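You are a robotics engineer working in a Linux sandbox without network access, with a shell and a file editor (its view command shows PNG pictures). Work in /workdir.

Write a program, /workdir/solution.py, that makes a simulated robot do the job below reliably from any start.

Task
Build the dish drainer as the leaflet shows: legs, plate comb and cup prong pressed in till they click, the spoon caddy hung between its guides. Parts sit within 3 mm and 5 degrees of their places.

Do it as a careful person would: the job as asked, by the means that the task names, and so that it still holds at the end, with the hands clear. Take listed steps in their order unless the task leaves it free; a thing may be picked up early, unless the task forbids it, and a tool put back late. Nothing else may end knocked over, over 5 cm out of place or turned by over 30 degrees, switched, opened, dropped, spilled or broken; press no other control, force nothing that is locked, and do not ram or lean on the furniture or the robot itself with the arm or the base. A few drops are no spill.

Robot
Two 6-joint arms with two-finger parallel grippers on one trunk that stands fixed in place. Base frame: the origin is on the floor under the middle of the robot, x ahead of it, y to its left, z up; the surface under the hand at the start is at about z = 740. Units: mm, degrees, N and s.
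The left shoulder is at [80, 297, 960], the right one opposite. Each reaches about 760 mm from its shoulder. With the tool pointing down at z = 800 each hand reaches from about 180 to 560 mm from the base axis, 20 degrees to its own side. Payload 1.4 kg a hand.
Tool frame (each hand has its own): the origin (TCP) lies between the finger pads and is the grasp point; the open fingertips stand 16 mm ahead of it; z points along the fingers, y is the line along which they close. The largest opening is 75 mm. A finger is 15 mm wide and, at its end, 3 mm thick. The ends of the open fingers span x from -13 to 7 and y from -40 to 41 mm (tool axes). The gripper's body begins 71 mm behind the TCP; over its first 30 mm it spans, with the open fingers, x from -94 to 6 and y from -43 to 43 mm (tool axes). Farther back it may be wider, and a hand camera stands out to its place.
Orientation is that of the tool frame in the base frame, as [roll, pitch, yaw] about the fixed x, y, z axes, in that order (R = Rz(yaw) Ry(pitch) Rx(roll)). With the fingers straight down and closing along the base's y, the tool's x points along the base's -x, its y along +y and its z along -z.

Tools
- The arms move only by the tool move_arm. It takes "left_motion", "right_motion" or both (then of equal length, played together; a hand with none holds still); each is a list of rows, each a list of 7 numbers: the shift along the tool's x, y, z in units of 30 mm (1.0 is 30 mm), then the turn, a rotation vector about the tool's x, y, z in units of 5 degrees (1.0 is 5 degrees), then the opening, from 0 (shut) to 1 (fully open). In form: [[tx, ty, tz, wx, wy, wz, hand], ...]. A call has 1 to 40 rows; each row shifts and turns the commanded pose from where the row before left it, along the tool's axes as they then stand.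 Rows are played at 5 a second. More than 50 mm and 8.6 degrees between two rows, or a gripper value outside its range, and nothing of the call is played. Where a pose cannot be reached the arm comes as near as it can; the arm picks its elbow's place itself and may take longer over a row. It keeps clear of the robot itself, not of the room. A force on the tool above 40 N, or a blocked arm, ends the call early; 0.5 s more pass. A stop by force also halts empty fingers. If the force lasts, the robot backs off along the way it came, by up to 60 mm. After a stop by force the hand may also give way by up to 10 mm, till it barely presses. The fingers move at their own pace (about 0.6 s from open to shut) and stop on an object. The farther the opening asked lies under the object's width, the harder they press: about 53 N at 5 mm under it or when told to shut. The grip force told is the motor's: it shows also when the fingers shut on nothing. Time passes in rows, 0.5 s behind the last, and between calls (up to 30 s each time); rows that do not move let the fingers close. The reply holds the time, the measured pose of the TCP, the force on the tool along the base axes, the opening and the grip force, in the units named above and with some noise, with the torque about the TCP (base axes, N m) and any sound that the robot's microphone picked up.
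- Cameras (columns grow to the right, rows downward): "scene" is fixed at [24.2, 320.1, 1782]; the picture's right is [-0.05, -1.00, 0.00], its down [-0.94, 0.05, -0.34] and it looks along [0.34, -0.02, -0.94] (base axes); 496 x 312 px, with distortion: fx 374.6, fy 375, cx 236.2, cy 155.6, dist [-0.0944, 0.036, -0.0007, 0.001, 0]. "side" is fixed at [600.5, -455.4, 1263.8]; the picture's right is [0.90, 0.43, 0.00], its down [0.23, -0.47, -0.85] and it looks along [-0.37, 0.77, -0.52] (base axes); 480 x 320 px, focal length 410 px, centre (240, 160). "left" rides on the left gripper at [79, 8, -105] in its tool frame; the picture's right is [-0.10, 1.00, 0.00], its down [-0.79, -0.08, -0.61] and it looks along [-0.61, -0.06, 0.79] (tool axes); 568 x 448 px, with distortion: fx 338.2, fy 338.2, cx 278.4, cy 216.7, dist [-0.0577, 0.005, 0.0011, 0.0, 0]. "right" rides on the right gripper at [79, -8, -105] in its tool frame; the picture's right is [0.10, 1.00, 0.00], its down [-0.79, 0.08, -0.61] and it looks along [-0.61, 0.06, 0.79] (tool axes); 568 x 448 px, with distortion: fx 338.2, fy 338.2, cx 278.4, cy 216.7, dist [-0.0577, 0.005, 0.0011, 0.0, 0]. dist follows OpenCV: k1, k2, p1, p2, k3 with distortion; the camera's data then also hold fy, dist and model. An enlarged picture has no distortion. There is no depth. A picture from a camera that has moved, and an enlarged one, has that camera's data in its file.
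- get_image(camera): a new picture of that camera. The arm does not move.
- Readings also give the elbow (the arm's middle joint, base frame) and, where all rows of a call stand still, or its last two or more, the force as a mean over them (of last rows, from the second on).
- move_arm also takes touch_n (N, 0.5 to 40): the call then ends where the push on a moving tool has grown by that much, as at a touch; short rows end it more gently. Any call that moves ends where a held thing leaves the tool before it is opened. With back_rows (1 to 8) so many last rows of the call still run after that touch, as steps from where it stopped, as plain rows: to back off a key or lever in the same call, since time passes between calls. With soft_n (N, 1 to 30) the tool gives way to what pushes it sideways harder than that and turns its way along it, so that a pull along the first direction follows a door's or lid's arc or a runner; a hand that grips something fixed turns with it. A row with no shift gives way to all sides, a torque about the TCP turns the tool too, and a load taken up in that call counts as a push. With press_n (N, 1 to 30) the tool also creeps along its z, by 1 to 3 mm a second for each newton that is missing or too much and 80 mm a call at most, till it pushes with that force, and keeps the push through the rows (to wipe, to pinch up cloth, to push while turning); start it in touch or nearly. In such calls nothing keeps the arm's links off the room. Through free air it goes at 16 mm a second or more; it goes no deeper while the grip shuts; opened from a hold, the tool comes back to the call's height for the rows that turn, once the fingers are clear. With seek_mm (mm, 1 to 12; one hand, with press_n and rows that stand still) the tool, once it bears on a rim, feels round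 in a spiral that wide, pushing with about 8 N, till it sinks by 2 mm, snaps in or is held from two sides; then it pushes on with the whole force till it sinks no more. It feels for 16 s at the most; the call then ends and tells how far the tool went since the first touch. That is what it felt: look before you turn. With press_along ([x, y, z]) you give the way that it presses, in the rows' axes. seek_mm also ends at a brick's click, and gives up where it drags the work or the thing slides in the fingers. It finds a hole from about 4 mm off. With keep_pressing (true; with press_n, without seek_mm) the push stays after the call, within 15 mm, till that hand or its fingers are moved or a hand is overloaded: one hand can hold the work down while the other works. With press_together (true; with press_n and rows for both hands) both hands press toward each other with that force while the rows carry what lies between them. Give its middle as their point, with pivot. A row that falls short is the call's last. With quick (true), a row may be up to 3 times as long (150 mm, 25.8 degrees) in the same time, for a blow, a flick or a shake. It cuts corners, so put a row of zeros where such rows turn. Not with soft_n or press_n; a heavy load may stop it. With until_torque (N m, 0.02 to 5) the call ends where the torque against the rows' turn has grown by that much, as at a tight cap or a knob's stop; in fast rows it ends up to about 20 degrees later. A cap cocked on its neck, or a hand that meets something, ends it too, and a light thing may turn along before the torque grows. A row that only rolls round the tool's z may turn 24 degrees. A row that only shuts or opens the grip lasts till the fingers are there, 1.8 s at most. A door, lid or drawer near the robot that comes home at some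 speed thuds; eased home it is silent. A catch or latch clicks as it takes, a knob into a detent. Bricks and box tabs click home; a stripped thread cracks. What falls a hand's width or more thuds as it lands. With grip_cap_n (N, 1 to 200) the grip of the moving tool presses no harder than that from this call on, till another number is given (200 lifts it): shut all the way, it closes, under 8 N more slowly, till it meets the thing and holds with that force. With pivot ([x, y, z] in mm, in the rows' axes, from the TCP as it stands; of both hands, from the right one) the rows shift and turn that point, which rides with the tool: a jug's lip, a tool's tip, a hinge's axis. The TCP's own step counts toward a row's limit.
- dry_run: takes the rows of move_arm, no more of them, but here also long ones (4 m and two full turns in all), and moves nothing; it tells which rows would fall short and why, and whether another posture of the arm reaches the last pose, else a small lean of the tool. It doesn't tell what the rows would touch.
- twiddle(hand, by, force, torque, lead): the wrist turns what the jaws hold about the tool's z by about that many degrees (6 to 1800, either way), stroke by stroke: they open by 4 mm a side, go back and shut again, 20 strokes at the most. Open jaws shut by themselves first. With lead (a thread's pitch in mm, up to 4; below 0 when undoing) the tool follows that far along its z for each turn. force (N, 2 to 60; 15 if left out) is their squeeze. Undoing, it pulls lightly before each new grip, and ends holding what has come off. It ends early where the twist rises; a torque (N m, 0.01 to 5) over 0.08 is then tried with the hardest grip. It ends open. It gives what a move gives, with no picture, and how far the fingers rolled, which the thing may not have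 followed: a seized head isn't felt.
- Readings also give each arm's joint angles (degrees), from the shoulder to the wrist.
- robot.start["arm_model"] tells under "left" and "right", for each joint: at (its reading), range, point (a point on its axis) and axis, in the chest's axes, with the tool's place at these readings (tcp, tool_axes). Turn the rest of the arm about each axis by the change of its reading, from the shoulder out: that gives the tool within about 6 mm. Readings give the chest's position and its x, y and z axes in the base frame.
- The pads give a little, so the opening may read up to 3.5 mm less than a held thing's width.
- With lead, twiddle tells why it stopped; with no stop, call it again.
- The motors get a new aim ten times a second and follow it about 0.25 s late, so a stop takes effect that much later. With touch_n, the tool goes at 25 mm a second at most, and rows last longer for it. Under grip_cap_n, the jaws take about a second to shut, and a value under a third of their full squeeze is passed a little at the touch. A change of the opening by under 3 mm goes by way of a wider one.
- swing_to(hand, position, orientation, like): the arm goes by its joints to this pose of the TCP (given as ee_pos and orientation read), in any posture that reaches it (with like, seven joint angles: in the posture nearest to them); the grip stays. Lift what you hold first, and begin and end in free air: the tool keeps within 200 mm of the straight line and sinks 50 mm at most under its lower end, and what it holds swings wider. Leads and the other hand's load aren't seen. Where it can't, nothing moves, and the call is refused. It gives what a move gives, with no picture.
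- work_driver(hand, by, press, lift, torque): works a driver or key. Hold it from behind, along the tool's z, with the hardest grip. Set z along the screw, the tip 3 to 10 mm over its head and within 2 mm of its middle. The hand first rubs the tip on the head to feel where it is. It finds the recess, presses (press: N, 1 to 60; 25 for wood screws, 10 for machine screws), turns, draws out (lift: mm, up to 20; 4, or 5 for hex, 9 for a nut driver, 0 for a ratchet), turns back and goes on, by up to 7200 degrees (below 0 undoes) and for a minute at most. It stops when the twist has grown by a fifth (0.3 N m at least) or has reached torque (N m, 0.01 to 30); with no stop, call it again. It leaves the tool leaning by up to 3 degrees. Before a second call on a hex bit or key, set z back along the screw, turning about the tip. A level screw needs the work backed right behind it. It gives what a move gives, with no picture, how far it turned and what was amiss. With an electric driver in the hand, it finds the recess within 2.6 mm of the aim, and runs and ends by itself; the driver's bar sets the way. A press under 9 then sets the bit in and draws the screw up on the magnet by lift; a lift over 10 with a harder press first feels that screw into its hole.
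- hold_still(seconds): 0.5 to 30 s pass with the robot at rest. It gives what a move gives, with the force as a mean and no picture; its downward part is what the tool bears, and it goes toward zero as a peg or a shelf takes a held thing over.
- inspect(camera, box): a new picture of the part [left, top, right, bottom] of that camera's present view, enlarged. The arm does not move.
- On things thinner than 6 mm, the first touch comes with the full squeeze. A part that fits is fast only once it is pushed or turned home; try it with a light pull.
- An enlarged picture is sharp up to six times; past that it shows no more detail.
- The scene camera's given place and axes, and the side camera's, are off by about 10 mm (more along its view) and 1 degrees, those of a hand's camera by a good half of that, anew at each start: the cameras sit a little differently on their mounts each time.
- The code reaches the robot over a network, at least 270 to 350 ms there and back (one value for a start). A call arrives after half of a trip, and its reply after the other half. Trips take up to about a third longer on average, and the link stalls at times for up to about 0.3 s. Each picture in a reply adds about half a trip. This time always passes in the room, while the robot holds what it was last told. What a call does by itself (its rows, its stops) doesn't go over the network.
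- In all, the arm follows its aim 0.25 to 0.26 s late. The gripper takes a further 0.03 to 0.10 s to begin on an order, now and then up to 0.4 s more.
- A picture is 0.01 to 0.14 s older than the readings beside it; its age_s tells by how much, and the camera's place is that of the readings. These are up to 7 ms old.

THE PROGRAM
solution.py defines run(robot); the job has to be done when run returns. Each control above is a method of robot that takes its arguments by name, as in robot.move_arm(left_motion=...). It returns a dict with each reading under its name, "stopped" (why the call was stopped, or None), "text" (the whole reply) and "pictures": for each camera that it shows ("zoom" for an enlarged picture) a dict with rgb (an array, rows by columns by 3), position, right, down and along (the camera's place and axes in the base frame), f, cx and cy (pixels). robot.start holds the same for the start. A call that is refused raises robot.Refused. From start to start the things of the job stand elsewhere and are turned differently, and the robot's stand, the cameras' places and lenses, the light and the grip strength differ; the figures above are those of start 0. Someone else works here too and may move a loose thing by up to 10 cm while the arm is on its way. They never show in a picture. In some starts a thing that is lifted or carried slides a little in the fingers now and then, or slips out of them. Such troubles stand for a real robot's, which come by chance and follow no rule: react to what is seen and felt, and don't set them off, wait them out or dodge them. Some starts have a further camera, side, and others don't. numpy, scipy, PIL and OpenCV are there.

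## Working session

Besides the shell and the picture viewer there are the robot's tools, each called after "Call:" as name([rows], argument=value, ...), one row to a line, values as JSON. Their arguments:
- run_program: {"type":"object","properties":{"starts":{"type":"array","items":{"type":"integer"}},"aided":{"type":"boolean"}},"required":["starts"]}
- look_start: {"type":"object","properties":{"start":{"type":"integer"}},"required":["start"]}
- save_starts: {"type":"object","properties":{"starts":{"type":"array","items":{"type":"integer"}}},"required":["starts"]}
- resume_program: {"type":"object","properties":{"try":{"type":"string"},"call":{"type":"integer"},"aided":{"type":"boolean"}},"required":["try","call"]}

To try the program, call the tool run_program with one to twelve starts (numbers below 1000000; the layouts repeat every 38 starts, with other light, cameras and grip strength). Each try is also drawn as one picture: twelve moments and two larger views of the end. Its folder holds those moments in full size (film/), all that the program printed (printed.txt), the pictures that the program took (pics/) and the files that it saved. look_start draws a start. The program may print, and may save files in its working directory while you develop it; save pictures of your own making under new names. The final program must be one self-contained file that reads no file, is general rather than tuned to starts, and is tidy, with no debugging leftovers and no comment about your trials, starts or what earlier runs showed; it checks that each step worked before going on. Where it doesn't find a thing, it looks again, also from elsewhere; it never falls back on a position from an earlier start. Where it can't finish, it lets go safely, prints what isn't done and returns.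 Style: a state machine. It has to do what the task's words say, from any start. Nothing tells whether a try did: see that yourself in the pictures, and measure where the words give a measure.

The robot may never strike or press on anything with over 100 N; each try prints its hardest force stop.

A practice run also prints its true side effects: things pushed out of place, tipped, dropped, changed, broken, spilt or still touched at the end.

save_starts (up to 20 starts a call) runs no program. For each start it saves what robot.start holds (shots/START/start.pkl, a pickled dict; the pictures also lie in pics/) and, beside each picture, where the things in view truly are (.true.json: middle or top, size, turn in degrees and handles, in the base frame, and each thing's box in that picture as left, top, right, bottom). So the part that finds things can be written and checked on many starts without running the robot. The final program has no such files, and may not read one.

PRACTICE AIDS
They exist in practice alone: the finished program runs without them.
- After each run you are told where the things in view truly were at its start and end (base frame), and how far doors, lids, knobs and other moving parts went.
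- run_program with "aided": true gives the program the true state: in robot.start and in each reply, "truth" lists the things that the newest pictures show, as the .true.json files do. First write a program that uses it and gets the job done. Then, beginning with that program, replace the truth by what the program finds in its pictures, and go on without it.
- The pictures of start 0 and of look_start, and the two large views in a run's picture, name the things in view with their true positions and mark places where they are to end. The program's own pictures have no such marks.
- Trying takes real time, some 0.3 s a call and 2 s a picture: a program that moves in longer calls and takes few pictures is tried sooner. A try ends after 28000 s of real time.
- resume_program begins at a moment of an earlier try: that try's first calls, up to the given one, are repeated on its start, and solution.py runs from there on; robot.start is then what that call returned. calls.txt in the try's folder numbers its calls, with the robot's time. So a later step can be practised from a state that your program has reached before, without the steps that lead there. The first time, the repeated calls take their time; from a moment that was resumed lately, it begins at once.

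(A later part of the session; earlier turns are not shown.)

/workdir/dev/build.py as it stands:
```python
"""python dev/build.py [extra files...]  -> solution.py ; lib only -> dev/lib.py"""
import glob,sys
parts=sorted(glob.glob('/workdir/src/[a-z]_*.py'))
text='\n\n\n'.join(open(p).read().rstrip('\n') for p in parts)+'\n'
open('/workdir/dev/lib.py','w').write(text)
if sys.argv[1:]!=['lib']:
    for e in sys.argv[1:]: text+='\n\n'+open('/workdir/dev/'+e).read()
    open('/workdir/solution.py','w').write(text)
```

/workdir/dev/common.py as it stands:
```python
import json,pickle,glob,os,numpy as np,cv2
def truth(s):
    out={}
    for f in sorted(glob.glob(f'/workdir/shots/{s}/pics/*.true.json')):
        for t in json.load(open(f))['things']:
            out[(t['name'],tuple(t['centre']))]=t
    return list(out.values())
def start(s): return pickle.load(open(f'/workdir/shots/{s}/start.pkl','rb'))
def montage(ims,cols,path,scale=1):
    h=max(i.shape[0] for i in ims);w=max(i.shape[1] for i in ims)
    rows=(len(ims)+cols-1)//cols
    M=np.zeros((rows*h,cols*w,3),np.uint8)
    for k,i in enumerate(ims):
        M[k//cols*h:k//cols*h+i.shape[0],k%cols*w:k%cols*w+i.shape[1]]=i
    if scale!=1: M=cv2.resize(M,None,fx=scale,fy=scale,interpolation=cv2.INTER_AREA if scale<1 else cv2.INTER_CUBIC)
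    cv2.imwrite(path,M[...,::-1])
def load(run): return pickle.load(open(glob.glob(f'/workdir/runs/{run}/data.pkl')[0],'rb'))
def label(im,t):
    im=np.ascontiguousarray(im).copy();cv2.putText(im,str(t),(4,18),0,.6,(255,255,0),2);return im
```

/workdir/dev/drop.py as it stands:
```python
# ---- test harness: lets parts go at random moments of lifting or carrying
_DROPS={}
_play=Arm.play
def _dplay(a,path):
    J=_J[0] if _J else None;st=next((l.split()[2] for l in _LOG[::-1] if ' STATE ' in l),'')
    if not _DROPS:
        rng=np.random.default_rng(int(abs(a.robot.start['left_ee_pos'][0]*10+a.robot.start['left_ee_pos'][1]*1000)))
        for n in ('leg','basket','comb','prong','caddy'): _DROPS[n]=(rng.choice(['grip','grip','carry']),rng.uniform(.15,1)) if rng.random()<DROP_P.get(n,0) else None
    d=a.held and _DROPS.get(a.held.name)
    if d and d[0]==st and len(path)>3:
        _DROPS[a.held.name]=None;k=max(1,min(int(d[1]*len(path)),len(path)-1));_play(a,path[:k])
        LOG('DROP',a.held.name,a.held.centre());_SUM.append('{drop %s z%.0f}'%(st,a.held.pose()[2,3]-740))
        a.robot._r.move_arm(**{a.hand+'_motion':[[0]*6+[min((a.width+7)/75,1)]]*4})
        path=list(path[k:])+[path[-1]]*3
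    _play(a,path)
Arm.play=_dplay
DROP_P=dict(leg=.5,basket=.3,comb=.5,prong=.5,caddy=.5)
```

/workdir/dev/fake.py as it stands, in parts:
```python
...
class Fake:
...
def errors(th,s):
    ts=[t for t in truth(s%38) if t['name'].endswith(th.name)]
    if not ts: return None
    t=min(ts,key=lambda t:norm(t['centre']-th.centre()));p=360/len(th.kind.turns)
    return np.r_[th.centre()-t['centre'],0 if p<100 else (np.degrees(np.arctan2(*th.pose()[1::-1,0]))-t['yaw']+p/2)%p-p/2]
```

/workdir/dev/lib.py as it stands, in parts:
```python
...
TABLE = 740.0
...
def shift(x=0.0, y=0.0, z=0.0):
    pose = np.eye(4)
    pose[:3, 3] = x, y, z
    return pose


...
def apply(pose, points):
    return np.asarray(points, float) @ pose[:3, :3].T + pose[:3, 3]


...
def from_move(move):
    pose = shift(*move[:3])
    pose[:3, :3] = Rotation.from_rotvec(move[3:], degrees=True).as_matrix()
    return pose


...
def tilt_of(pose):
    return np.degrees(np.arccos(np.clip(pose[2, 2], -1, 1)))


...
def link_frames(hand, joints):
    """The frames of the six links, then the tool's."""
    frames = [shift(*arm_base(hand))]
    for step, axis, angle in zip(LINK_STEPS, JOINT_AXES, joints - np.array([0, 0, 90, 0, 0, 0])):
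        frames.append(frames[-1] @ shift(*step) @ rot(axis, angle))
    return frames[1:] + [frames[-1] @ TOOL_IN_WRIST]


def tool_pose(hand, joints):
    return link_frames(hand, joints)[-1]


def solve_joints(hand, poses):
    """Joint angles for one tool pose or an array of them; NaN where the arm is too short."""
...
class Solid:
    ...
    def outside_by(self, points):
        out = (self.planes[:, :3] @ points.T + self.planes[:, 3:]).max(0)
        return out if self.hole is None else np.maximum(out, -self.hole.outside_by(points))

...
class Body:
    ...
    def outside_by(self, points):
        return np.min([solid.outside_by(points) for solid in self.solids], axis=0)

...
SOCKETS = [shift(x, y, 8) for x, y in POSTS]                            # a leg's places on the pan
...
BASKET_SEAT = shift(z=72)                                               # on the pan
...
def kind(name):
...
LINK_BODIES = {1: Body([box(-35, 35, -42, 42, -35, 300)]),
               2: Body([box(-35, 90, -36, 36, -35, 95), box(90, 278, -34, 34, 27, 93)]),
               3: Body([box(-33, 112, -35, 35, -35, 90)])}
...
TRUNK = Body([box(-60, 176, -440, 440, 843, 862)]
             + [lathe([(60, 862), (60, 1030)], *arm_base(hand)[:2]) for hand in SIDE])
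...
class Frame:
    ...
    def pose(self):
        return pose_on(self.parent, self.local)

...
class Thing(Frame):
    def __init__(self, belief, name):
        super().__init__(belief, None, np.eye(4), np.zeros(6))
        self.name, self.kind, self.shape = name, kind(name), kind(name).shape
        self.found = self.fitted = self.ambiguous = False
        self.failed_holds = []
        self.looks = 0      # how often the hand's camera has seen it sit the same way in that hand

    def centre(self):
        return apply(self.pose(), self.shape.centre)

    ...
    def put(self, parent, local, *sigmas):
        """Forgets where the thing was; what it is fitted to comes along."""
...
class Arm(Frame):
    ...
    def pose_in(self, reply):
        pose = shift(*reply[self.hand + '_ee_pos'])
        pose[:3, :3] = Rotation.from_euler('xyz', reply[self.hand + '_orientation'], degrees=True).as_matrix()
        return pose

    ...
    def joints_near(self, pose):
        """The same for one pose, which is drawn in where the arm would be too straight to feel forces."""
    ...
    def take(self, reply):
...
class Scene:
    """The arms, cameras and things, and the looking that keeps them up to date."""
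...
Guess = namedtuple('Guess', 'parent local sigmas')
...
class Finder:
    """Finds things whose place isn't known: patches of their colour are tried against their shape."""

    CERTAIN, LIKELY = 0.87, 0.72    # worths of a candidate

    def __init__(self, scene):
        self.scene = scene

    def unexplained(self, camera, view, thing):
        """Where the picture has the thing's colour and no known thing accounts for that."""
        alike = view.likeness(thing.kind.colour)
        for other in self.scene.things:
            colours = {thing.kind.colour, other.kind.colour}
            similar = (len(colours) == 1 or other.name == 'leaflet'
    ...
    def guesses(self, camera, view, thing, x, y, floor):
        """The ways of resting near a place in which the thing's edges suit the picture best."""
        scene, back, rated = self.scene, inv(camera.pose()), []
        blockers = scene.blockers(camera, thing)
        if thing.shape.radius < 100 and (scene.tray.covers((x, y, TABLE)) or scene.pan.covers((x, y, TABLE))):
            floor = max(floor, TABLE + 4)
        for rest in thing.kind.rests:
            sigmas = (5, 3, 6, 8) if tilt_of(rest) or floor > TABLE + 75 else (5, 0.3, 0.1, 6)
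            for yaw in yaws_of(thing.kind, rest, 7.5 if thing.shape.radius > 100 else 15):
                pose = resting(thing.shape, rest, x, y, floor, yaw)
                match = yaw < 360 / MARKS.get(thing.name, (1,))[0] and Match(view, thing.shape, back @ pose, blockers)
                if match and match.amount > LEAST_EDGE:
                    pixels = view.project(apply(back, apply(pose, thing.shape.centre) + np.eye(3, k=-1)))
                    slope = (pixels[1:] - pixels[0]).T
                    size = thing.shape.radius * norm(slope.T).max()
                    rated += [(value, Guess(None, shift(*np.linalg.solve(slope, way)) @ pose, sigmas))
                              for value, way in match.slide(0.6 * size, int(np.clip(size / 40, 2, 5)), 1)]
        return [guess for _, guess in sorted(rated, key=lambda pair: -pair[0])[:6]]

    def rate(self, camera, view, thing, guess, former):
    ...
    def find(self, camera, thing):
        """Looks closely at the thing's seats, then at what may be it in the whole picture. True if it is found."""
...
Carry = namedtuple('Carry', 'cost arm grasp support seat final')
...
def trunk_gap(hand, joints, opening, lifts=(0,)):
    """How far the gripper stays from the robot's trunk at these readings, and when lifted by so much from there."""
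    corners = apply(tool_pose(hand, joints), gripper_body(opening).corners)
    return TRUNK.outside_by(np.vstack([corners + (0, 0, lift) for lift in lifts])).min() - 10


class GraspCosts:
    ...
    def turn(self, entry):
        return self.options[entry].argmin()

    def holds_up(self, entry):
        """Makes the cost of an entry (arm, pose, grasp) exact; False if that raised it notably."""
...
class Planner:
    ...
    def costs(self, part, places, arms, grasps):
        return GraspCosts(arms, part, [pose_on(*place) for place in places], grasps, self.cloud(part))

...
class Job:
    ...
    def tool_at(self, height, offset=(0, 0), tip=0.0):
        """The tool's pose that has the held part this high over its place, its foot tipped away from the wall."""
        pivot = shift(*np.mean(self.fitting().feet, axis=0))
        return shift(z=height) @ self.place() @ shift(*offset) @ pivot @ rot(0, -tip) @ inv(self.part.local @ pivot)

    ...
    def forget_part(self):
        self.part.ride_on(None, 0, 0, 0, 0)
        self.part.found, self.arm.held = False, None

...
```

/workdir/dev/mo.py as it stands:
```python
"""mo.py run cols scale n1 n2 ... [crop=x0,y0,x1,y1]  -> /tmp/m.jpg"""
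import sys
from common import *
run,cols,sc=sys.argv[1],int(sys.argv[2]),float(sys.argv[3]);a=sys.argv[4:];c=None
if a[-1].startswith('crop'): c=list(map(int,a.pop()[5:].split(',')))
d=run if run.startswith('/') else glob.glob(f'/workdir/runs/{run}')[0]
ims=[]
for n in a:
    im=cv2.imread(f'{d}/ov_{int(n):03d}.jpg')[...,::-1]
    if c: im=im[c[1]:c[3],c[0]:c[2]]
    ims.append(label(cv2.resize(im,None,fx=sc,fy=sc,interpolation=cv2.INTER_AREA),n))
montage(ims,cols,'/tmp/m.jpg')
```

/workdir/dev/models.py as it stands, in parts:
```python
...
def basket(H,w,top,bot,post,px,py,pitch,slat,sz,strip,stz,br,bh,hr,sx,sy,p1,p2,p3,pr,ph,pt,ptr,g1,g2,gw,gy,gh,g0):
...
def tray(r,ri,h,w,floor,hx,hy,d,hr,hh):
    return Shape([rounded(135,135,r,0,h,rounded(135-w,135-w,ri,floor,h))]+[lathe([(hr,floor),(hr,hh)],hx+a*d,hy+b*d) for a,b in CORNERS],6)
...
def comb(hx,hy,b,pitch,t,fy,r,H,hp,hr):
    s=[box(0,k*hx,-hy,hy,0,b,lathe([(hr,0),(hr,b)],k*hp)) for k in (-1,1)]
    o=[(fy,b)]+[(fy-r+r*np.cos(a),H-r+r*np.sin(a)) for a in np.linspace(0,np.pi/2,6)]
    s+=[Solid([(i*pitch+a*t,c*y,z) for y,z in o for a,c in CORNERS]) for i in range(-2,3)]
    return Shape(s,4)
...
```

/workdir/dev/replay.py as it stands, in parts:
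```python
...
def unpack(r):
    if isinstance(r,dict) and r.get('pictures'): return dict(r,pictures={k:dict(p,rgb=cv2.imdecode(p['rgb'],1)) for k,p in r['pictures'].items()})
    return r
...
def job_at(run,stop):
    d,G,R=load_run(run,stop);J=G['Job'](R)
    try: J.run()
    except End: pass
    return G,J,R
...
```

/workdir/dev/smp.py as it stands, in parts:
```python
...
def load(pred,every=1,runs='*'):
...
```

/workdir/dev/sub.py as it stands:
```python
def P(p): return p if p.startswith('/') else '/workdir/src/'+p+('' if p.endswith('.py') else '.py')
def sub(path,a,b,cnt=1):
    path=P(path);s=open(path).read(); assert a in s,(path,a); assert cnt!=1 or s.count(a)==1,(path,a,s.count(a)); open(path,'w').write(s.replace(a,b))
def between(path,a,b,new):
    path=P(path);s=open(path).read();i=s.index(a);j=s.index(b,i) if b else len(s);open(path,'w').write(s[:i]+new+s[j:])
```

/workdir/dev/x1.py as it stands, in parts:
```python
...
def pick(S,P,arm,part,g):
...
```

```bash
cd /workdir/dev; cat > a_.py <<'E'
from replay import *
np.set_printoptions(precision=1,suppress=True,linewidth=200)
G,J,R=job_at('026_start60',278);globals().update({k:v for k,v in G.items() if not k.startswith('__')})
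a=J.arm
for h in (90,46,0):
    q=a.joints_near(J.tool_at(h));T=tool_pose(a.hand,q);print(h,q,T[:3,3],T[:3,2],T[:3,0],trunk_gap(a.hand,q,18))
    print('  links',[f[:3,3] for f in link_frames(a.hand,q)[2:6]])
    for l,b in LINK_BODIES.items(): print('  ',l,TRUNK.solids[0].outside_by(apply(link_frames(a.hand,q)[l],b.corners)).min())
    print('  cam',apply(T,(88,-8,-118)),'motor',apply(T,(-44,0,-135)))
print(a.errors[:9],J.scene.arms[0].joints)
E
python a_.py; ls ../runs/026_start60/film; cat x4.py | head -30
```

```text
carry: the leg has slipped out
00_0s.png
01_31s.png
02_69s.png
03_110s.png
04_160s.png
05_226s.png
06_353s.png
07_484s.png
08_599s.png
09_661s.png
10_723s.png
11_820s.png
def run(robot):
    np.set_printoptions(precision=2,suppress=True,linewidth=200)
    S=Scene(robot);arm=S.arms[1]
    def show(t): print(t,arm.reply['time'],arm.read_pose[:3,3],arm.lag,arm.force)
    arm.opening=0
    arm.travel([solve_joints('right',pointing_down(600,-330,900,0,40))]);show('free')
    arm.line_to(pointing_down(600,-330,790,0,40))
    while arm.lower(shift(z=-30)@arm.pose(),[(0,0,0)]): pass
    g=arm.pose()
    ss=arm.stand_still
    def st(): show('stop');ss();show('swung');print(arm.reply['text'].split('\n')[-3:])
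    arm.stand_still=st
    for f in (8,15,21,24):
        try: arm.push(g,g[:3,3],f);show('push')
        except (Setback,robot.Refused) as e: print(e)
    arm.rise(80);show('free')
    arm.travel([solve_joints('right',pointing_down(95,-520,980,-80,10))]);show('park')
    arm.travel([solve_joints('right',pointing_down(600,-330,900,0,40))]);show('free')Traceback (most recent call last):
  File "/workdir/dev/a_.py", line 3, in <module>
    G,J,R=job_at('026_start60',278);globals().update({k:v for k,v in G.items() if not k.startswith('__')})
          ~~~~~~^^^^^^^^^^^^^^^^^^^
  File "/workdir/dev/replay.py", line 26, in job_at
    try: J.run()
         ~~~~~^^
  File "sol", line 1532, in run
  File "sol", line 1703, in seat
  File "sol", line 1856, in check_hold
  File "sol", line 1843, in look
  File "sol", line 1048, in view
  File "sol", line 1029, in picture
  File "/workdir/dev/replay.py", line 16, in g
    assert n==name,(s.i,n,name)
           ^^^^^^^
AssertionError: (246, 'move_arm', 'get_image')
```

```bash
cd /workdir/dev; cat > a_.py <<'E'
from lib import *
import pickle
np.set_printoptions(precision=1,suppress=True,linewidth=200)
L=pickle.load(open('../runs/026_start60/rec.pkl','rb'))['log']
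r=[x[2] for x in L[:278] if x[0]=='move_arm'][-1]
T=shift(*r['right_ee_pos']);T[:3,:3]=Rotation.from_euler('xyz',r['right_orientation'],degrees=True).as_matrix()
print(r['right_joint angles'],r['left_ee_pos'])
for row in [[0]*7]+L[278][1]['right_motion']:
    T=T@from_move(np.r_[np.array(row[:3])*30,np.array(row[3:6])*5]);q=solve_joints('right',T)
    print(q,T[:3,3],T[:3,2],trunk_gap('right',q,18),[f[:3,3] for f in link_frames('right',q)[2:5]])
E
python a_.py
```

```text
[84.2, 50.2, 0.0, 69.1, 54.2, 127.0, -98.8] [94.7, 521.5, 979.8]
[ 84.2  50.3  69.2  54.1 -37.  -98.8] [243.7 176.8 882.1] [ 0.6  0.  -0.8] -3.292150763242148 [array([  82.4,  -78.1, 1128.8]), array([ 106.8,  163.5, 1060.7]), array([107.6, 171.8, 987.2])]
[ 84.2  50.6  69.5  53.5 -36.9 -98.7] [243.7 176.7 877.5] [ 0.6  0.  -0.8] -7.624745977730186 [array([  82.6,  -77.2, 1127.6]), array([ 107.1,  163.6, 1056.6]), array([107.9, 171.8, 983. ])]
[ 84.2  51.6  70.6  51.6 -36.8 -98.6] [243.6 176.2 865.3] [ 0.6  0.  -0.8] -19.437798402790122 [array([  83. ,  -74.4, 1124.1]), array([ 107.2,  163.7, 1044.6]), array([108. , 171.8, 971. ])]
[ 84.2  53.   71.7  49.3 -37.1 -98.5] [243.7 175.6 850.3] [ 0.6  0.  -0.8] -18.11687344661493 [array([  83.1,  -70.4, 1119. ]), array([ 106.7,  164. , 1028.9]), array([107.5, 171.7, 955.3])]
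[ 84.3  54.2  72.5  47.5 -37.3 -98.5] [243.6 175.2 838.1] [ 0.6  0.  -0.8] -12.783110222200662 [array([  83.3,  -67.1, 1114.5]), array([ 106.4,  164.2, 1016.4]), array([107.1, 171.6, 942.7])]
[ 84.3  54.7  72.7  46.9 -37.4 -98.4] [243.6 175.1 833.5] [ 0.6  0.  -0.8] -17.49495243830347 [array([  83.3,  -65.8, 1112.7]), array([ 106.2,  164.2, 1011.6]), array([107. , 171.6, 938. ])]
```

View /workdir/runs/026_start60/film/09_661s.png

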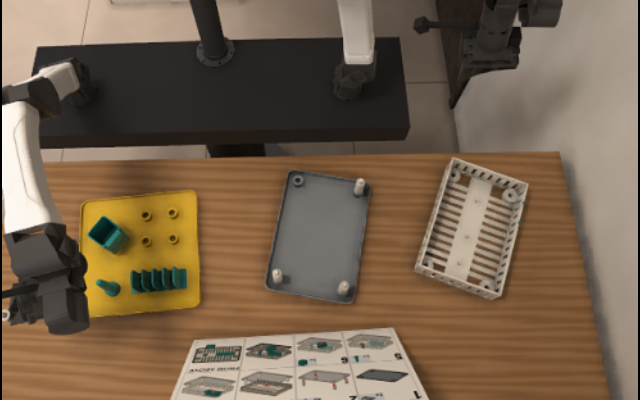

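```bash
cd /workdir/dev; cat > e_.py <<'E'
from sub import *
between('i_plan','            arm, place, grasp = entry = np.unravel','\n    def route','''            entry = np.unravel_index(total.argmin(), total.shape)
            if np.isinf(total[entry]):
                return None
            pickup = entry[0], 0, entry[2]
            checks, place = [(drop, entry)] + [(pick, pickup)] * bool(pick), entry[1]
            while place >= len(goals):
                onward = table.costs[:, place:place + 1] + table.costs + to_go.pop()[:, None]
                arm, later, grasp = np.unravel_index(onward.argmin(), onward.shape)
                checks += [(table, (arm, place, grasp)), (table, (arm, later, grasp))]
                place = later
            if all([costs.holds_up(checked) for costs, checked in checks]):
                break
        support, seat = places[entry[1]]
        if pick:
            grasp = pick.grasp(pickup)
        else:
            grasp, seat = drop.grasps[0], seat @ part.kind.turns[drop.turn(entry)]
        return Carry(total[entry], first_arms[entry[0]], grasp, support, seat, entry[1] < len(goals))
''')
E
python e_.py; python build.py lib; timeout 500 python t_plan.py > /tmp/plan2.txt; grep -c NONE /tmp/plan2.txt; tail -5 /tmp/plan2.txt; cat t_res.py; python mo.py 026_start108 2 0.6 $(ls ../runs/026_start108 | grep ov_ | sed 's/ov_//;s/.jpg//' | awk '$1>330' | sed -n '8p;14p;20p;26p'); grep -n "FIND" ../runs/026_start108/log.txt | tail -12 | cut -c1-100
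```

```text
0
33 leg l0/19, leg l0/19, leg l0/19, leg r0/19, bas l0/3, com l11/4, pro r2/19, cad r10/55@table l2/55 1s
34 leg l0/19, leg l1/19, leg r2/19, leg r0/19, bas l1/3, com r8/4, pro r11/19, cad r4/2 0s
35 leg l2/19, leg l3/19, leg l3/19, leg r1/19, bas l1/3, com r12/4@table l0/40, pro r9/19@table l1/19, cad r6/55 3s
36 leg l0/19, leg l0/19, leg l1/19, leg r0/19, bas l2/3, com r10/4, pro r8/19@table l0/19, cad r9/55@table l1/55 5s
37 leg l1/19, leg l2/19, leg l2/19, leg r2/19, bas l2/3, com r15/4@table l0/40, pro r11/19@table l0/19, cad r11/55@table l1/55 3s
"""rescue planning for random lying parts"""
from t_plan import *
import resource
rng=np.random.default_rng(int(sys.argv[2]) if sys.argv[2:] else 0)
for i in range(int(sys.argv[3]) if sys.argv[3:] else 10):
    s=int(rng.integers(38));S,P=setup(s);n=sys.argv[1]
    for l,g in zip(S.legs[n=='leg':],SOCKETS): l.put(S.pan,g,1,1,1,1);l.fitted=True
    part=S.legs[0] if n=='leg' else getattr(S,n)
    if n!='leg':
        go(S,P,S.basket,S.goals(S.basket))
        for o in S.inserts[:S.inserts.index(part)]: o.put(*S.goals(o)[0],1,1,1,1);o.fitted=True
    while True:
        a=rng.random()**2;c=(1-a)*part.centre()+a*S.pan.centre()+rng.normal(0,45,3)
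        fl=S.basket.pose()[2,3]+5 if S.basket.covers(c) else 744 if S.tray.covers(c) or S.pan.covers(c) else 740
        k=1+rng.integers(len(part.kind.rests)-1);pose=resting(part.shape,part.kind.rests[k],*c[:2],fl,rng.uniform(0,360))
        cl=P.cloud(part);gap=part.shape.outside_by(apply(inv(pose),cl[cl[:,2]>fl+1])).min()
        if gap>0 and P.over_table(c): break
    part.put(None,pose,1,1,1,1);t=time.time()
    print(s,c[:2].round(),fl,'rest',k,'gap %.0f'%gap,go(S,P,part,[g for g in S.free_seats(part) if g[0] is not S.tray]),'%.0fs'%(time.time()-t),resource.getrusage(0).ru_maxrss//1000,'MB',flush=True)
619:[310] FIND right comb False [256.4  -5.2 856.2] 0.53
625:[314] FIND right comb False [256.4  -5.2 856.2] 0.53
631:[318] FIND right comb False [256.4  -5.2 856.2] 0.53
637:[321] FIND right comb False [256.4  -5.2 856.2] 0.53
642:[323] FIND right comb False [256.4  -5.2 856.2] 0.53
645:[326] FIND left comb False [256.4  -5.2 856.2] 0.53
648:[331] FIND left comb False [256.4  -5.2 856.2] 0.53
652:[336] FIND left comb False [256.4  -5.2 856.2] 0.53
653:[338] FIND left comb False [256.4  -5.2 856.2] 0.53
655:[340] FIND left comb False [256.4  -5.2 856.2] 0.53
659:[344] FIND left comb False [256.4  -5.2 856.2] 0.53
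667:[351] FIND scene comb True [319.4  16.  763. ] 175.0
```

View /workdir/runs/026_start108/film/11_669s.png

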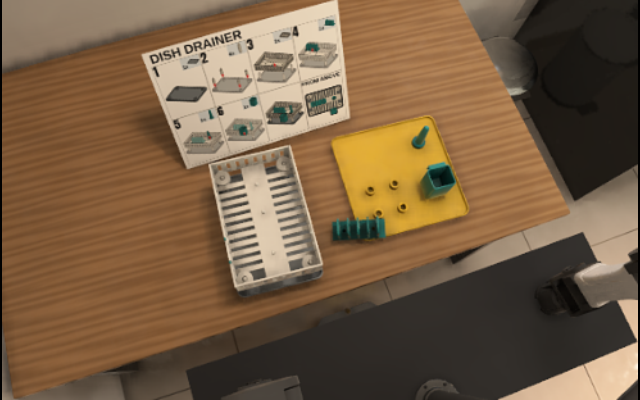

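```bash
cd /workdir/dev; cat > e_.py <<'E'
from sub import *
sub('h_find','''    CERTAIN, LIKELY = 0.87, 0.72    # worths of a candidate
''','''    CERTAIN, LIKELY = 0.87, 0.72                    # worths of a candidate
    LEVEL, ASKEW = (5, 0.3, 0.1, 6), (5, 4, 6, 8)   # sigmas of a guess
''')
sub('h_find','sigmas = (5, 3, 6, 8) if tilt_of(rest) or floor > TABLE + 75 else (5, 0.3, 0.1, 6)','sigmas = self.ASKEW if tilt_of(rest) or floor > TABLE + 75 else self.LEVEL')
sub('h_find','''        return [guess for _, guess in sorted(rated, key=lambda pair: -pair[0])[:6]]
''','''        best = [guess for _, guess in sorted(rated, key=first, reverse=True)[:6]]
        return best + [Guess(None, shift(z=6) @ guess.local, self.ASKEW)    # it may have landed on a rim
                       for guess in best if thing.dropped and guess.sigmas == self.LEVEL]
''')
sub('e_belief','self.found = self.fitted = self.ambiguous = False','self.found = self.fitted = self.ambiguous = self.dropped = False')
sub('j_job','self.part.found, self.arm.held = False, None','self.part.found, self.part.dropped, self.arm.held = False, True, None')
E
python e_.py; python build.py dbg.py; cat fake.py; STOP=352 python replay.py 026_start108 2>&1 | tail -2
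```

```text
"""offline robot that serves pictures from a recording (static scene)"""
from common import *
from lib import *
np.set_printoptions(precision=1,suppress=True,linewidth=200)
class Fake:
    def __init__(s,start,pics):  # pics: {cam:[pictures]} first = whole
        s.start=start;s.pics=pics;s.n=0
    def get_image(s,camera): return dict(pictures={camera:s.pics[camera][0]})
    def inspect(s,camera,box):
        s.n+=1
        p=s.pics[camera][0];v=View(p);k=v.size[1]/(box[3]-box[1]);m=np.array([(box[0]+box[2])/2,(box[1]+box[3])/2])
        xy=cv2.undistortPoints(m.reshape(1,1,2),np.array([[v.f[0],0,p['cx']],[0,v.f[1],p['cy']],[0,0,1]]),v.dist).ravel()
        f=v.f[0]*k;c=v.size/2-xy*f;q={a:p[a] for a in('position','right','down','along')};q.update(f=f,cx=c[0],cy=c[1])
        u,w=np.meshgrid(np.arange(v.size[0]),np.arange(v.size[1]));P=np.stack([(u+.5-c[0])/f,(w+.5-c[1])/f,u*0+1.],-1)*1000
        im=None
        for z in sorted(s.pics[camera],key=lambda z:z['f']):
            vz=View(z);x=sample(vz.rgb,vz.project(P));im=x if im is None else np.where(vz.shows(P)[...,None],x,im)
        q['rgb']=im;return dict(pictures=dict(zoom=q))
def scene_of(run):
    f=f'/workdir/runs/{run}/rec.pkl';pics={}
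    if os.path.exists(f):
        d=pickle.load(open(f,'rb'))
        for n,k,r in d['log']:
            if 'camera' in k: pics.setdefault(k['camera'],[]).extend(r['pictures'].values())
            elif pics: break
            else: last=r
    else:
        d=load(run);sh=[x for x in d['shots'] if x['cam'] in('scene','side') and x['ilog']==d['shots'][0]['ilog']];last=sh[0]['r']
        for x in sh: pics.setdefault(x['cam'],[]).append(x['pic'])
    S=Scene(Fake(d['start'],pics))
    for a in S.arms: a.command=a.pose_in(last);a.take(last)
    return S
def errors(th,s):
    ts=[t for t in truth(s%38) if t['name'].endswith(th.name)]
    if not ts: return None
    t=min(ts,key=lambda t:norm(t['centre']-th.centre()));p=360/len(th.kind.turns)
    return np.r_[th.centre()-t['centre'],0 if p<100 else (np.degrees(np.arctan2(*th.pose()[1::-1,0]))-t['yaw']+p/2)%p-p/2]
           ^^^^^^^
AssertionError: (275, 'get_image', 'move_arm')
```

```bash
cd /workdir/dev; cat > a_.py <<'E'
from fake import *
from replay import unpack
d=pickle.load(open('/workdir/runs/026_start108/rec.pkl','rb'));L=d['log']
groups=[];cur=[]
for i,(n,k,r) in enumerate(L):
    if k.get('camera')=='scene': cur+=list(unpack(r)['pictures'].values())
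    elif 'camera' not in k:
        if len(cur)>4: groups.append((i,cur,last))
        cur=[];last=r
print([g[0] for g in groups])
F=Fake(d['start'],{'scene':groups[0][1]});S=Scene(F);D=Finder(S)
for a in S.arms: a.command=a.pose_in(groups[0][2]);a.take(groups[0][2])
for t in S.things: D.find(S.overhead,t)
for l,g in zip(S.legs,SOCKETS): l.put(S.pan,g,1,1,1,1);l.fitted=True
S.basket.put(S.pan,BASKET_SEAT,1,1,1,1);S.basket.fitted=True
rt=D.rate
def rate(c,v,t,g,f):
    r=rt(c,v,t,g,f)
    if r.worth: print('  ',round(r.worth,2),g.sigmas,apply(c.pose()@r.pose,t.shape.centre),round(tilt_of(c.pose()@r.pose)))
    return r
D.rate=rate;S.comb.dropped=True
for g in groups[1:3]:
    F.pics={'scene':sorted(g[1],key=lambda p:p['f'])};S.overhead.views=[]
    print(D.find(S.overhead,S.comb),S.comb.centre(),tilt_of(S.comb.pose()),S.tray.centre())
E
python a_.py
```

```text
[11, 307]
   0.97 (5, 4, 6, 8) [366.1  13.5 773.7] 10
True [365.5  14.1 776.3] 9.792692700175303 [ 462.9 -128.2  750. ]
```

```bash
cd /workdir/dev; python build.py dbg.py drop.py
df -h /workdir | tail -1; du -sh ../runs
```

```text
/dev/vda        252G   13G   69G  16% /
11G	../runs
```

Call:
run_program(starts=[60,108,111,112,113,114], aided=true)

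```text
start 60: the program ran to its end; ended at 1086 s after 940 calls; force stops 0; side effects: none; picture: runs/027_start60/film.png
truly, at the start (base frame, mm): drainer drip pan middle [371.0, 229.0, 751.0], turned 168.0 degrees; drainer basket middle [367.0, 570.0, 772.0], turned 157.0 degrees; spoon caddy middle [375.0, -227.0, 782.0], turned -36.0 degrees; drainer leg middle [314.0, -101.0, 784.0], turned 95.0 degrees; drainer leg middle [319.0, -160.0, 784.0], turned 95.0 degrees; drainer leg middle [374.0, -96.0, 784.0], turned 95.0 degrees; drainer leg middle [379.0, -155.0, 784.0], turned 95.0 degrees; plate comb middle [466.0, -123.0, 771.0], turned -85.0 degrees; cup prong middle [483.0, -224.0, 787.0], turned -121.0 degrees; yellow parts tray middle [401.0, -174.0, 750.0], turned -85.0 degrees
truly, at the end (base frame, mm): drainer drip pan middle [372.0, 229.0, 751.0], turned 168.0 degrees; drainer basket middle [372.0, 230.0, 844.0], turned 168.0 degrees; spoon caddy middle [336.0, 351.0, 835.0], turned 168.0 degrees; drainer leg middle [245.0, 184.0, 787.0], turned -55.0 degrees; drainer leg middle [273.0, 321.0, 787.0], turned 78.0 degrees; drainer leg middle [499.0, 275.0, 787.0], turned 153.0 degrees; drainer leg middle [470.0, 138.0, 787.0], turned 139.0 degrees; plate comb middle [421.0, 219.0, 844.0], turned -12.0 degrees; cup prong middle [299.0, 245.0, 860.0], turned -102.0 degrees
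carry: the leg has slipped out
grip: the caddy has slipped out
The dish drainer is built.
 leg:l{drop carry z131}! leg:l(1)*12 leg:l(1)*8 leg:l(1)*12 leg:r_ leg:r_ leg:l(2)*12 bas:l(1) com:l(0)*4 pro:r(5)*12 cad:r{drop grip z68}! cad:r_ cad:l(14)(2) | wall 878 cpu 118

start 108: the program ran to its end; ended at 975 s after 887 calls; force stops 0; side effects: none; picture: runs/027_start108/film.png
truly, at the start (base frame, mm): drainer drip pan middle [413.0, 199.0, 751.0], turned -4.0 degrees; drainer basket middle [461.0, 563.0, 772.0], turned -170.0 degrees; spoon caddy middle [389.0, -206.0, 782.0], turned -93.0 degrees; drainer leg middle [363.0, -54.0, 784.0], turned 87.0 degrees; drainer leg middle [359.0, -114.0, 784.0], turned 87.0 degrees; drainer leg middle [423.0, -58.0, 784.0], turned 87.0 degrees; drainer leg middle [419.0, -118.0, 784.0], turned 87.0 degrees; plate comb middle [511.0, -98.0, 771.0], turned -93.0 degrees; cup prong middle [504.0, -217.0, 787.0], turned 87.0 degrees; yellow parts tray middle [438.0, -139.0, 750.0], turned -93.0 degrees; drainer leaflet middle [712.0, 131.0, 873.0], turned -89.0 degrees
truly, at the end (base frame, mm): drainer drip pan middle [411.0, 199.0, 751.0], turned -4.0 degrees; drainer basket middle [411.0, 199.0, 844.0], turned 176.0 degrees; spoon caddy middle [359.0, 313.0, 835.0], turned 176.0 degrees; drainer leg middle [530.0, 261.0, 787.0], turned 131.0 degrees; drainer leg middle [521.0, 122.0, 787.0], turned 116.0 degrees; drainer leg middle [301.0, 277.0, 787.0], turned 87.0 degrees; drainer leg middle [291.0, 137.0, 787.0], turned 115.0 degrees; plate comb middle [460.0, 195.0, 844.0], turned 176.0 degrees; cup prong middle [336.0, 203.0, 860.0], turned 112.0 degrees
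grip: the leg is not in the hand as it should be
carry: the comb has slipped out
grip: the caddy has slipped out
The dish drainer is built.
 leg:l{drop grip z14}!(-0)*12 leg:l(1)*8 leg:l(-0)*8 leg:r(2)*12 bas:l(2) com:r{drop carry z93}! com:l(-0)*4 pro:r(5)*15 cad:r{drop grip z51}! cad:r_ cad:l(14)(-1) | wall 798 cpu 102

start 111: the program ran to its end; ended at 1409 s after 1162 calls; force stops 3, the hardest at 40 N; side effects: none; picture: runs/027_start111/film.png
truly, at the start (base frame, mm): drainer drip pan middle [523.0, 184.0, 751.0], turned 147.0 degrees; drainer basket middle [571.0, 595.0, 772.0], turned 58.0 degrees; spoon caddy middle [520.0, -271.0, 782.0], turned 5.0 degrees; drainer leg middle [471.0, -109.0, 784.0], turned 91.0 degrees; drainer leg middle [472.0, -169.0, 784.0], turned 91.0 degrees; drainer leg middle [531.0, -108.0, 784.0], turned 91.0 degrees; drainer leg middle [532.0, -168.0, 784.0], turned 91.0 degrees; plate comb middle [622.0, -141.0, 771.0], turned -89.0 degrees; cup prong middle [624.0, -261.0, 787.0], turned 91.0 degrees; yellow parts tray middle [553.0, -187.0, 750.0], turned -89.0 degrees
truly, at the end (base frame, mm): drainer drip pan middle [551.0, 204.0, 751.0], turned 148.0 degrees; drainer basket middle [551.0, 205.0, 844.0], turned -32.0 degrees; spoon caddy middle [544.0, 78.0, 835.0], turned -32.0 degrees; drainer leg middle [686.0, 203.0, 787.0], turned 118.0 degrees; drainer leg middle [611.0, 84.0, 787.0], turned 118.0 degrees; drainer leg middle [491.0, 324.0, 787.0], turned 133.0 degrees; drainer leg middle [416.0, 206.0, 787.0], turned 134.0 degrees; plate comb middle [509.0, 231.0, 844.0], turned 148.0 degrees; cup prong middle [615.0, 165.0, 860.0], turned 164.0 degrees
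approach: the comb is not where it was
seat: the right arm is too short
carry: stopped in row 3 (right hand): the force on the tool passed its limit at 40 N (the readings are from after the stop); the commanded pose is now the measured one
seat: stopped in row 1 (right hand): the force on the tool passed its limit at 40 N (the readings are from after the stop); the commanded pose is now the measured one
carry: the basket is not where it was
seat: the right arm is too short
carry: stopped in row 6 (right hand): the force on the tool passed its limit at 40 N (the readings are from after the stop); the commanded pose is now the measured one
seat: the right arm is too short
carry: the basket is not where it was
The dish drainer is built.
 leg:l(0)*8 leg:l(1)*12 leg:r(1)*8 leg:r(3)*12 bas:l(1) com:r! com:r{drop grip z11}_ com:l(0)*4 pro:r_ pro:l(5)*12 cad:r{drop grip z6}(25)(26)(26)!!!!!!!_ cad:l!(13)(-0) | wall 1176 cpu 126

start 112: the program ran to its end; ended at 1057 s after 909 calls; force stops 0; side effects: none; picture: runs/027_start112/film.png
truly, at the start (base frame, mm): drainer drip pan middle [464.0, 159.0, 751.0], turned -96.0 degrees; drainer basket middle [425.0, 490.0, 772.0], turned -113.0 degrees; spoon caddy middle [419.0, -255.0, 782.0], turned -80.0 degrees; drainer leg middle [358.0, -114.0, 784.0], turned 100.0 degrees; drainer leg middle [369.0, -173.0, 784.0], turned 100.0 degrees; drainer leg middle [417.0, -103.0, 784.0], turned 100.0 degrees; drainer leg middle [428.0, -162.0, 784.0], turned 100.0 degrees; plate comb middle [512.0, -121.0, 771.0], turned -80.0 degrees; cup prong middle [523.0, -231.0, 787.0], turned 141.0 degrees; yellow parts tray middle [452.0, -178.0, 750.0], turned -80.0 degrees
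truly, at the end (base frame, mm): drainer drip pan middle [464.0, 160.0, 751.0], turned -96.0 degrees; drainer basket middle [464.0, 160.0, 844.0], turned 84.0 degrees; spoon caddy middle [580.0, 209.0, 835.0], turned 84.0 degrees; drainer leg middle [546.0, 268.0, 787.0], turned 143.0 degrees; drainer leg middle [522.0, 39.0, 787.0], turned 129.0 degrees; drainer leg middle [406.0, 282.0, 787.0], turned 144.0 degrees; drainer leg middle [383.0, 53.0, 787.0], turned 114.0 degrees; plate comb middle [458.0, 111.0, 844.0], turned -96.0 degrees; cup prong middle [471.0, 235.0, 860.0], turned -106.0 degrees
The dish drainer is built.
 leg:l(-0)*12 leg:l(2)*12 leg:l(1)*8 leg:r(2)*12 bas:l(2) com:r(0)*4 pro:r{drop grip z10}_ pro:l(5)*12 cad:r_ cad:l_ cad:l(14)(-1) | wall 881 cpu 92

start 113: the program ran to its end; ended at 1232 s after 1016 calls; force stops 0; side effects: none; picture: runs/027_start113/film.png
truly, at the start (base frame, mm): drainer drip pan middle [516.0, 236.0, 751.0], turned 158.0 degrees; drainer basket middle [555.0, 589.0, 772.0], turned 121.0 degrees; spoon caddy middle [510.0, -240.0, 782.0], turned -173.0 degrees; drainer leg middle [469.0, -73.0, 784.0], turned 92.0 degrees; drainer leg middle [472.0, -133.0, 784.0], turned 92.0 degrees; drainer leg middle [529.0, -71.0, 784.0], turned 92.0 degrees; drainer leg middle [531.0, -131.0, 784.0], turned 92.0 degrees; plate comb middle [645.0, -108.0, 771.0], turned -89.0 degrees; cup prong middle [646.0, -227.0, 787.0], turned 11.0 degrees; yellow parts tray middle [552.0, -150.0, 750.0], turned -88.0 degrees
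truly, at the end (base frame, mm): drainer drip pan middle [524.0, 234.0, 751.0], turned 157.0 degrees; drainer basket middle [524.0, 233.0, 844.0], turned 157.0 degrees; spoon caddy middle [511.0, 359.0, 835.0], turned 157.0 degrees; drainer leg middle [657.0, 254.0, 787.0], turned 127.0 degrees; drainer leg middle [602.0, 125.0, 787.0], turned 112.0 degrees; drainer leg middle [445.0, 343.0, 787.0], turned 142.0 degrees; drainer leg middle [391.0, 214.0, 787.0], turned 128.0 degrees; plate comb middle [570.0, 214.0, 844.0], turned -23.0 degrees; cup prong middle [455.0, 263.0, 860.0], turned 108.0 degrees
grip: the comb has slipped out
grip: the prong has slipped out
grip: the caddy has slipped out
The dish drainer is built.
 leg:l(1)*8 leg:l(1)*12 leg:l(2)*12 leg:r(3)*8 bas:l(1) com:r{drop grip z52}! com:r_ com:l(0)*4 pro:r{drop grip z88}! pro:r_ pro:l(5)*12 cad:r{drop grip z67}! cad:r_ cad:l(15)(1) | wall 963 cpu 109

start 114: the program ran to its end; ended at 496 s after 412 calls; force stops 0; side effects: none; picture: runs/027_start114/film.png
truly, at the start (base frame, mm): drainer drip pan middle [364.0, 339.0, 751.0], turned -105.0 degrees; drainer basket middle [432.0, 677.0, 772.0], turned 161.0 degrees; spoon caddy middle [381.0, -71.0, 782.0], turned -84.0 degrees; drainer leg middle [330.0, 74.0, 784.0], turned 96.0 degrees; drainer leg middle [337.0, 15.0, 784.0], turned 96.0 degrees; drainer leg middle [390.0, 81.0, 784.0], turned 96.0 degrees; drainer leg middle [397.0, 21.0, 784.0], turned 96.0 degrees; plate comb middle [483.0, 56.0, 771.0], turned -84.0 degrees; cup prong middle [497.0, -63.0, 787.0], turned 96.0 degrees; drainer leaflet middle [680.0, 310.0, 873.0], turned -90.0 degrees; yellow parts tray middle [419.0, 4.0, 750.0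], turned -84.0 degrees
truly, at the end (base frame, mm): drainer drip pan middle [364.0, 339.0, 751.0], turned -104.0 degrees; drainer basket middle [432.0, 677.0, 772.0], turned 161.0 degrees; spoon caddy middle [381.0, -71.0, 782.0], turned -83.0 degrees; drainer leg middle [441.0, 99.0, 753.0], turned -158.0 degrees; drainer leg middle [325.0, 468.0, 787.0], turned 165.0 degrees; drainer leg middle [460.0, 433.0, 787.0], turned 136.0 degrees; drainer leg middle [403.0, 210.0, 787.0], turned 106.0 degrees; plate comb middle [483.0, 56.0, 771.0], turned -84.0 degrees; cup prong middle [497.0, -63.0, 787.0], turned 97.0 degrees
carry: the leg has slipped out
choose: no way to take the leg to its place
choose: no way to take the leg to its place
choose: no way to take the leg to its place
choose: no way to take the leg to its place
choose: no way to take the leg to its place
choose: no way to take the leg to its place
choose: no way to take the leg to its place
choose: no way to take the leg to its place
choose: no way to take the leg to its place
choose: no way to take the leg to its place
choose: no way to take the leg to its place
Not fitted: leg, basket, comb, prong, caddy
 leg:l{drop carry z132}! leg:l(14)(2)*12 leg:l(2)*8 leg:l(1)*12!!!!!!!!!!! | wall 433 cpu 87
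```

```bash
cd /workdir/dev; n=$(grep -n "STATE grip caddy" ../runs/027_start111/log.txt | head -1 | cut -d: -f1); tail -n +$n ../runs/027_start111/log.txt | grep -v "nudge\|see right \(tray\|comb\|prong\|pan\)\|see scene" | head -62 | sed 's/  */ /g' | cut -c1-150
```

```text
[461] STATE grip caddy t=981
[462] width 55.1 [-0.6 0.3 0.6]
[463] DROP caddy [ 514.1 -287.4 783.7]
[465] see right caddy* ok 0.43/148 0.46/148 0.45/133 [-0.3 0.6 -1.8 0.2 -0.1 3.2] T [ -4.8 -17.3 2. ]
[465] see right basket ok 0.57/268 0.57/268 [-1. -0.4 0. 0. -0. 0.1] T [ 2.6 -15.6 0.4]
[465] STATE carry caddy t=991
[465] PLAN caddy right 0.88 lean 34.91 [ 0.5 -3.9 66.3] w 55 True [523.2 43. 798. ]
[467] see right caddy* ok 0.53/148 0.50/150 0.49/151 [-0.3 -0.4 -0.2 -0.2 0.1 0.9] T [ 1.1 -14.9 1.5]
[467] see right basket ok 0.58/508 0.58/509 [ 0.3 1.2 1.2 0.2 0. -0. ] T [ 2.7 -15.7 0.4]
[467] STATE seat caddy t=996
[469] see right caddy* ok 0.51/150 0.46/148 0.50/135 [-0.1 -0. -0. -0. 0.1 0. ] T [ -0.5 -15.1 0.9]
[469] see right basket ok 0.56/415 0.57/415 [-0.2 0.2 -0.1 0. -0. 0. ] T [ 2.7 -15.7 0.3]
[471] see right caddy* ok 0.49/150 0.45/148 0.41/151 [0. 0. 0. 0. 0. 0.] T [ 0.3 -15.3 1.6]
[471] see right basket ok 0.54/397 0.55/397 [-0.2 0.1 0.2 0. -0. 0. ] T [ 2.7 -15.8 0.3]
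[476] lower True 1.5 miss [ 0.3 -0.4 -0.5] max 0.48 rot [ 0.1 -0.2 -0.1] F [-0.8 -1.2 -0.6] h 26.54
[477] see right caddy* ok 0.58/126 0.52/125 [0. 0. 0. 0. 0. 0.] T [ -0.2 -14.8 0.1]
[477] see right basket ok 0.61/139 0.56/140 [-0.6 0.3 -0.3 0. 0.1 0. ] T [ 2.8 -15.7 0.3]
[481] lower False 1.6 miss [-3. -1.7 -5.7] max 3.5 rot [-0.4 0.9 -0.1] F [3.5 1.4 4.2] h 25.37
[482] lower False None miss [ -8.2 -6.3 -10.9] max 10.37 rot [ 0.9 0.5 -0.1] F [ 1. -0.1 3.9] h 25.26
[483] see right caddy* ok 0.49/149 0.46/149 0.50/134 [0. 0. 0. 0. 0. 0.] T [ 1.3 -14.6 1.5]
[483] see right basket ok 0.51/360 0.57/356 [-0. 2.1 -0.3 0.1 0.1 0.1] T [ 3.4 -15.2 0.2]
[486] see right caddy* ok 0.47/150 0.43/149 0.50/132 [0. 0. 0. 0. 0. 0.] T [ 1.3 -15.3 0.9]
[486] see right basket ok 0.52/402 0.55/399 [-0.1 0.3 0.2 0.1 -0. 0. ] T [ 3.4 -15.4 0.2]
[490] lower True 1.5 miss [-0.9 1. -0.3] max 1.36 rot [ 0.2 -0.1 0.2] F [-2.9 -2.3 -0.5] h 26.29
[491] see right caddy* ok 0.59/125 0.55/123 [0. 0. 0. 0. 0. 0.] T [ 0.6 -15.7 0.6]
[491] see right basket ok 0.64/141 0.57/141 [-0.1 -0.1 -0.5 -0. 0.1 0. ] T [ 3.5 -15.3 0.2]
[496] lower False 1.6 miss [-0.2 2.3 -5.4] max 2.38 rot [0.4 0.2 0.2] F [-2.5 -2.6 2.9] h 25.05
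[497] lower False None miss [ -7. -5.2 -11.4] max 8.75 rot [ 1.3 0.3 -0.1] F [3.3 0.5 3.9] h 25.71
[498] see right caddy* ok 0.49/149 0.44/149 0.51/134 [0. 0. 0. 0. 0. 0.] T [ 2.1 -14.6 1.8]
[498] see right basket ok 0.53/357 0.59/356 [-0.1 2. -0.1 0.1 0.1 0.3] T [ 3.1 -15.4 0.2]
[501] see right caddy* ok 0.48/149 0.43/148 0.52/135 [0. 0. 0. 0. 0. 0.] T [ 2. -16.2 0.9]
[501] see right basket ok 0.52/396 0.57/395 [ 0. 0.5 -0.2 -0.2 0.1 0. ] T [ 3.8 -17.8 0.3]
[504] lower True 1.5 miss [ 0.9 0.7 -0.1] max 1.2 rot [ 0. 0.1 -0.2] F [-5.7 -3.2 -1.3] h 26.11
[505] see right caddy* ok 0.59/125 0.52/123 [0. 0. 0. 0. 0. 0.] T [ 1. -15.3 0.2]
[505] see right basket ok 0.61/134 0.58/135 [-1.1 0.5 -0.4 -0. 0. 0.1] T [ 3.8 -16.9 0.3]
[509] lower False 1.6 miss [-2. 0.6 -6.3] max 2.13 rot [-0.1 0.6 0. ] F [1.9 0.7 4.1] h 25.96
[512] lower False None miss [ -4.5 -3.1 -11.3] max 5.54 rot [ 1.3 0.1 -0.2] F [1.6 0.2 5.2] h 25.6
[513] see right caddy* ok 0.48/150 0.44/148 0.49/133 [0. 0. 0. 0. 0. 0.] T [ 3.1 -14.4 0.8]
[513] see right basket ok 0.54/353 0.59/355 [ 0.2 0.7 -0.3 -0.1 0.1 0.1] T [ 5.4 -16.2 0.3]
[516] see right caddy* ok 0.48/150 0.44/148 0.53/135 [0. 0. 0. 0. 0. 0.] T [ 0.6 -16.9 -2.4]
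[516] see right basket ok 0.54/382 0.56/386 [ 0.2 0.7 -0.7 -0.2 0.1 0.2] T [ 4. -17.2 -0. ]
[520] lower True 1.5 miss [-0.3 1.4 3.9] max 1.46 rot [ 0.3 -0.1 -0.1] F [1.6 1.8 1.6] h 22.11
[521] see right caddy* ok 0.58/124 0.54/121 [0. 0. 0. 0. 0. 0.] T [ 4.2 -12.5 3. ]
[521] see right basket ok 0.44/151 0.56/143 [ 1. 4.9 2.8 0.4 -0.1 -0. ] T [ 6.7 -14.4 0.4]
[529] SETBACK the right arm is too short
[529] STATE recover caddy t=1097
[530] STATE survey caddy t=1100
[534] STATE search caddy t=1106
[534] STATE examine caddy t=1106
[534] STATE choose caddy t=1106
[534] SITS basket False [ -0. -0.5 0.1 -0. 0.1 -180. ]
[534] SITS basket True [ 0. 0.5 0.1 -0. -0. 0. ]
[534] PLAN caddy right 5.86 lean 35.07 [ 0.6 -3.6 66.5] w 55 True [542.8 60.2 797.3]
[534] STATE carry caddy t=1106
[534] PLAN caddy right 5.86 lean 35.07 [ 0.6 -3.6 66.5] w 55 True [542.8 60.2 797.3]
[535] EXTRA {'stopped': 'stopped in row 3 (right hand): the force on the tool passed its limit at 40 N (the readings are from after the stop); the com
[536] SETBACK stopped in row 3 (right hand): the force on the tool passed its limit at 40 N (the readings are from after the stop); the commanded pose
[536] STATE recover caddy t=1111
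[537] STATE survey caddy t=1115
[540] STATE search caddy t=1115
[540] STATE examine caddy t=1115
[540] STATE choose caddy t=1115
```

```bash
cd /workdir/dev; python mo.py 027_start111 3 0.45 467 477 483; python - <<'E'
import pickle
from lib import *
np.set_printoptions(precision=1,suppress=True,linewidth=200)
L=pickle.load(open('../runs/027_start111/rec.pkl','rb'))['log']
for i in list(range(479,482))+list(range(519,537)):
    n,k,r=L[i]
    if 'right_ee_pos' in r: print(i+1,n,r['right_ee_pos'],r['right_orientation'],r['right_joint angles'][3],r['right_contact_force'])
E
```

```text
480 move_arm [514.6, 67.7, 903.0] [178.0, 36.8, -130.6] 52.4 [-4.4, -3.1, 0.9]
481 move_arm [517.4, 70.0, 902.9] [178.3, 37.8, -130.3] 52.7 [3.5, 1.4, 4.2]
482 move_arm [521.2, 73.1, 902.2] [178.6, 39.0, -130.1] 53.4 [1.0, -0.1, 3.9]
520 move_arm [531.6, 80.1, 899.9] [177.9, 36.5, -129.1] 34.1 [1.6, 1.8, 1.6]
522 move_arm [533.1, 83.4, 900.6] [177.8, 36.7, -129.5] 30.7 [1.8, 0.4, 0.3]
523 move_arm [540.5, 89.5, 918.1] [178.7, 39.5, -128.9] 26.2 [-4.5, -3.6, 1.0]
524 move_arm [534.7, 86.4, 896.1] [177.7, 36.6, -129.4] 26.9 [1.9, 0.2, 1.0]
525 move_arm [536.7, 88.0, 908.8] [178.1, 37.9, -129.2] 25.8 [-4.3, -3.9, 0.1]
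526 move_arm [532.3, 85.3, 885.9] [177.3, 35.4, -129.6] 27.5 [4.7, 2.8, 1.8]
527 move_arm [538.3, 89.4, 917.5] [178.6, 39.0, -128.7] 25.1 [-2.7, -3.1, 0.2]
528 move_arm [530.3, 84.2, 899.5] [177.6, 35.7, -129.4] 26.4 [0.2, 0.5, -1.6]
529 move_arm [519.7, 75.5, 866.3] [176.1, 30.5, -130.2] 27.6 [-19.6, -15.0, -7.8]
530 move_arm [472.8, 37.3, 917.3] [174.2, 22.0, -131.1] 33.1 [-2.0, -1.3, -1.3]
531 move_arm [567.0, -434.0, 883.3] [-179.5, 15.1, 178.9] 28.2 [-19.5, 4.9, -9.0]
535 move_arm [567.3, -435.2, 866.5] [-179.6, 14.0, 178.9] 28.0 [5.8, -0.9, -0.3]
536 swing_to [571.9, -435.7, 874.4] [-179.1, 15.5, 179.1] 27.8 [-3.7, 0.6, -0.6]
537 move_arm [532.5, -423.5, 960.7] [-179.1, 15.4, 179.2] 33.0 [5.1, -1.6, 0.0]
```

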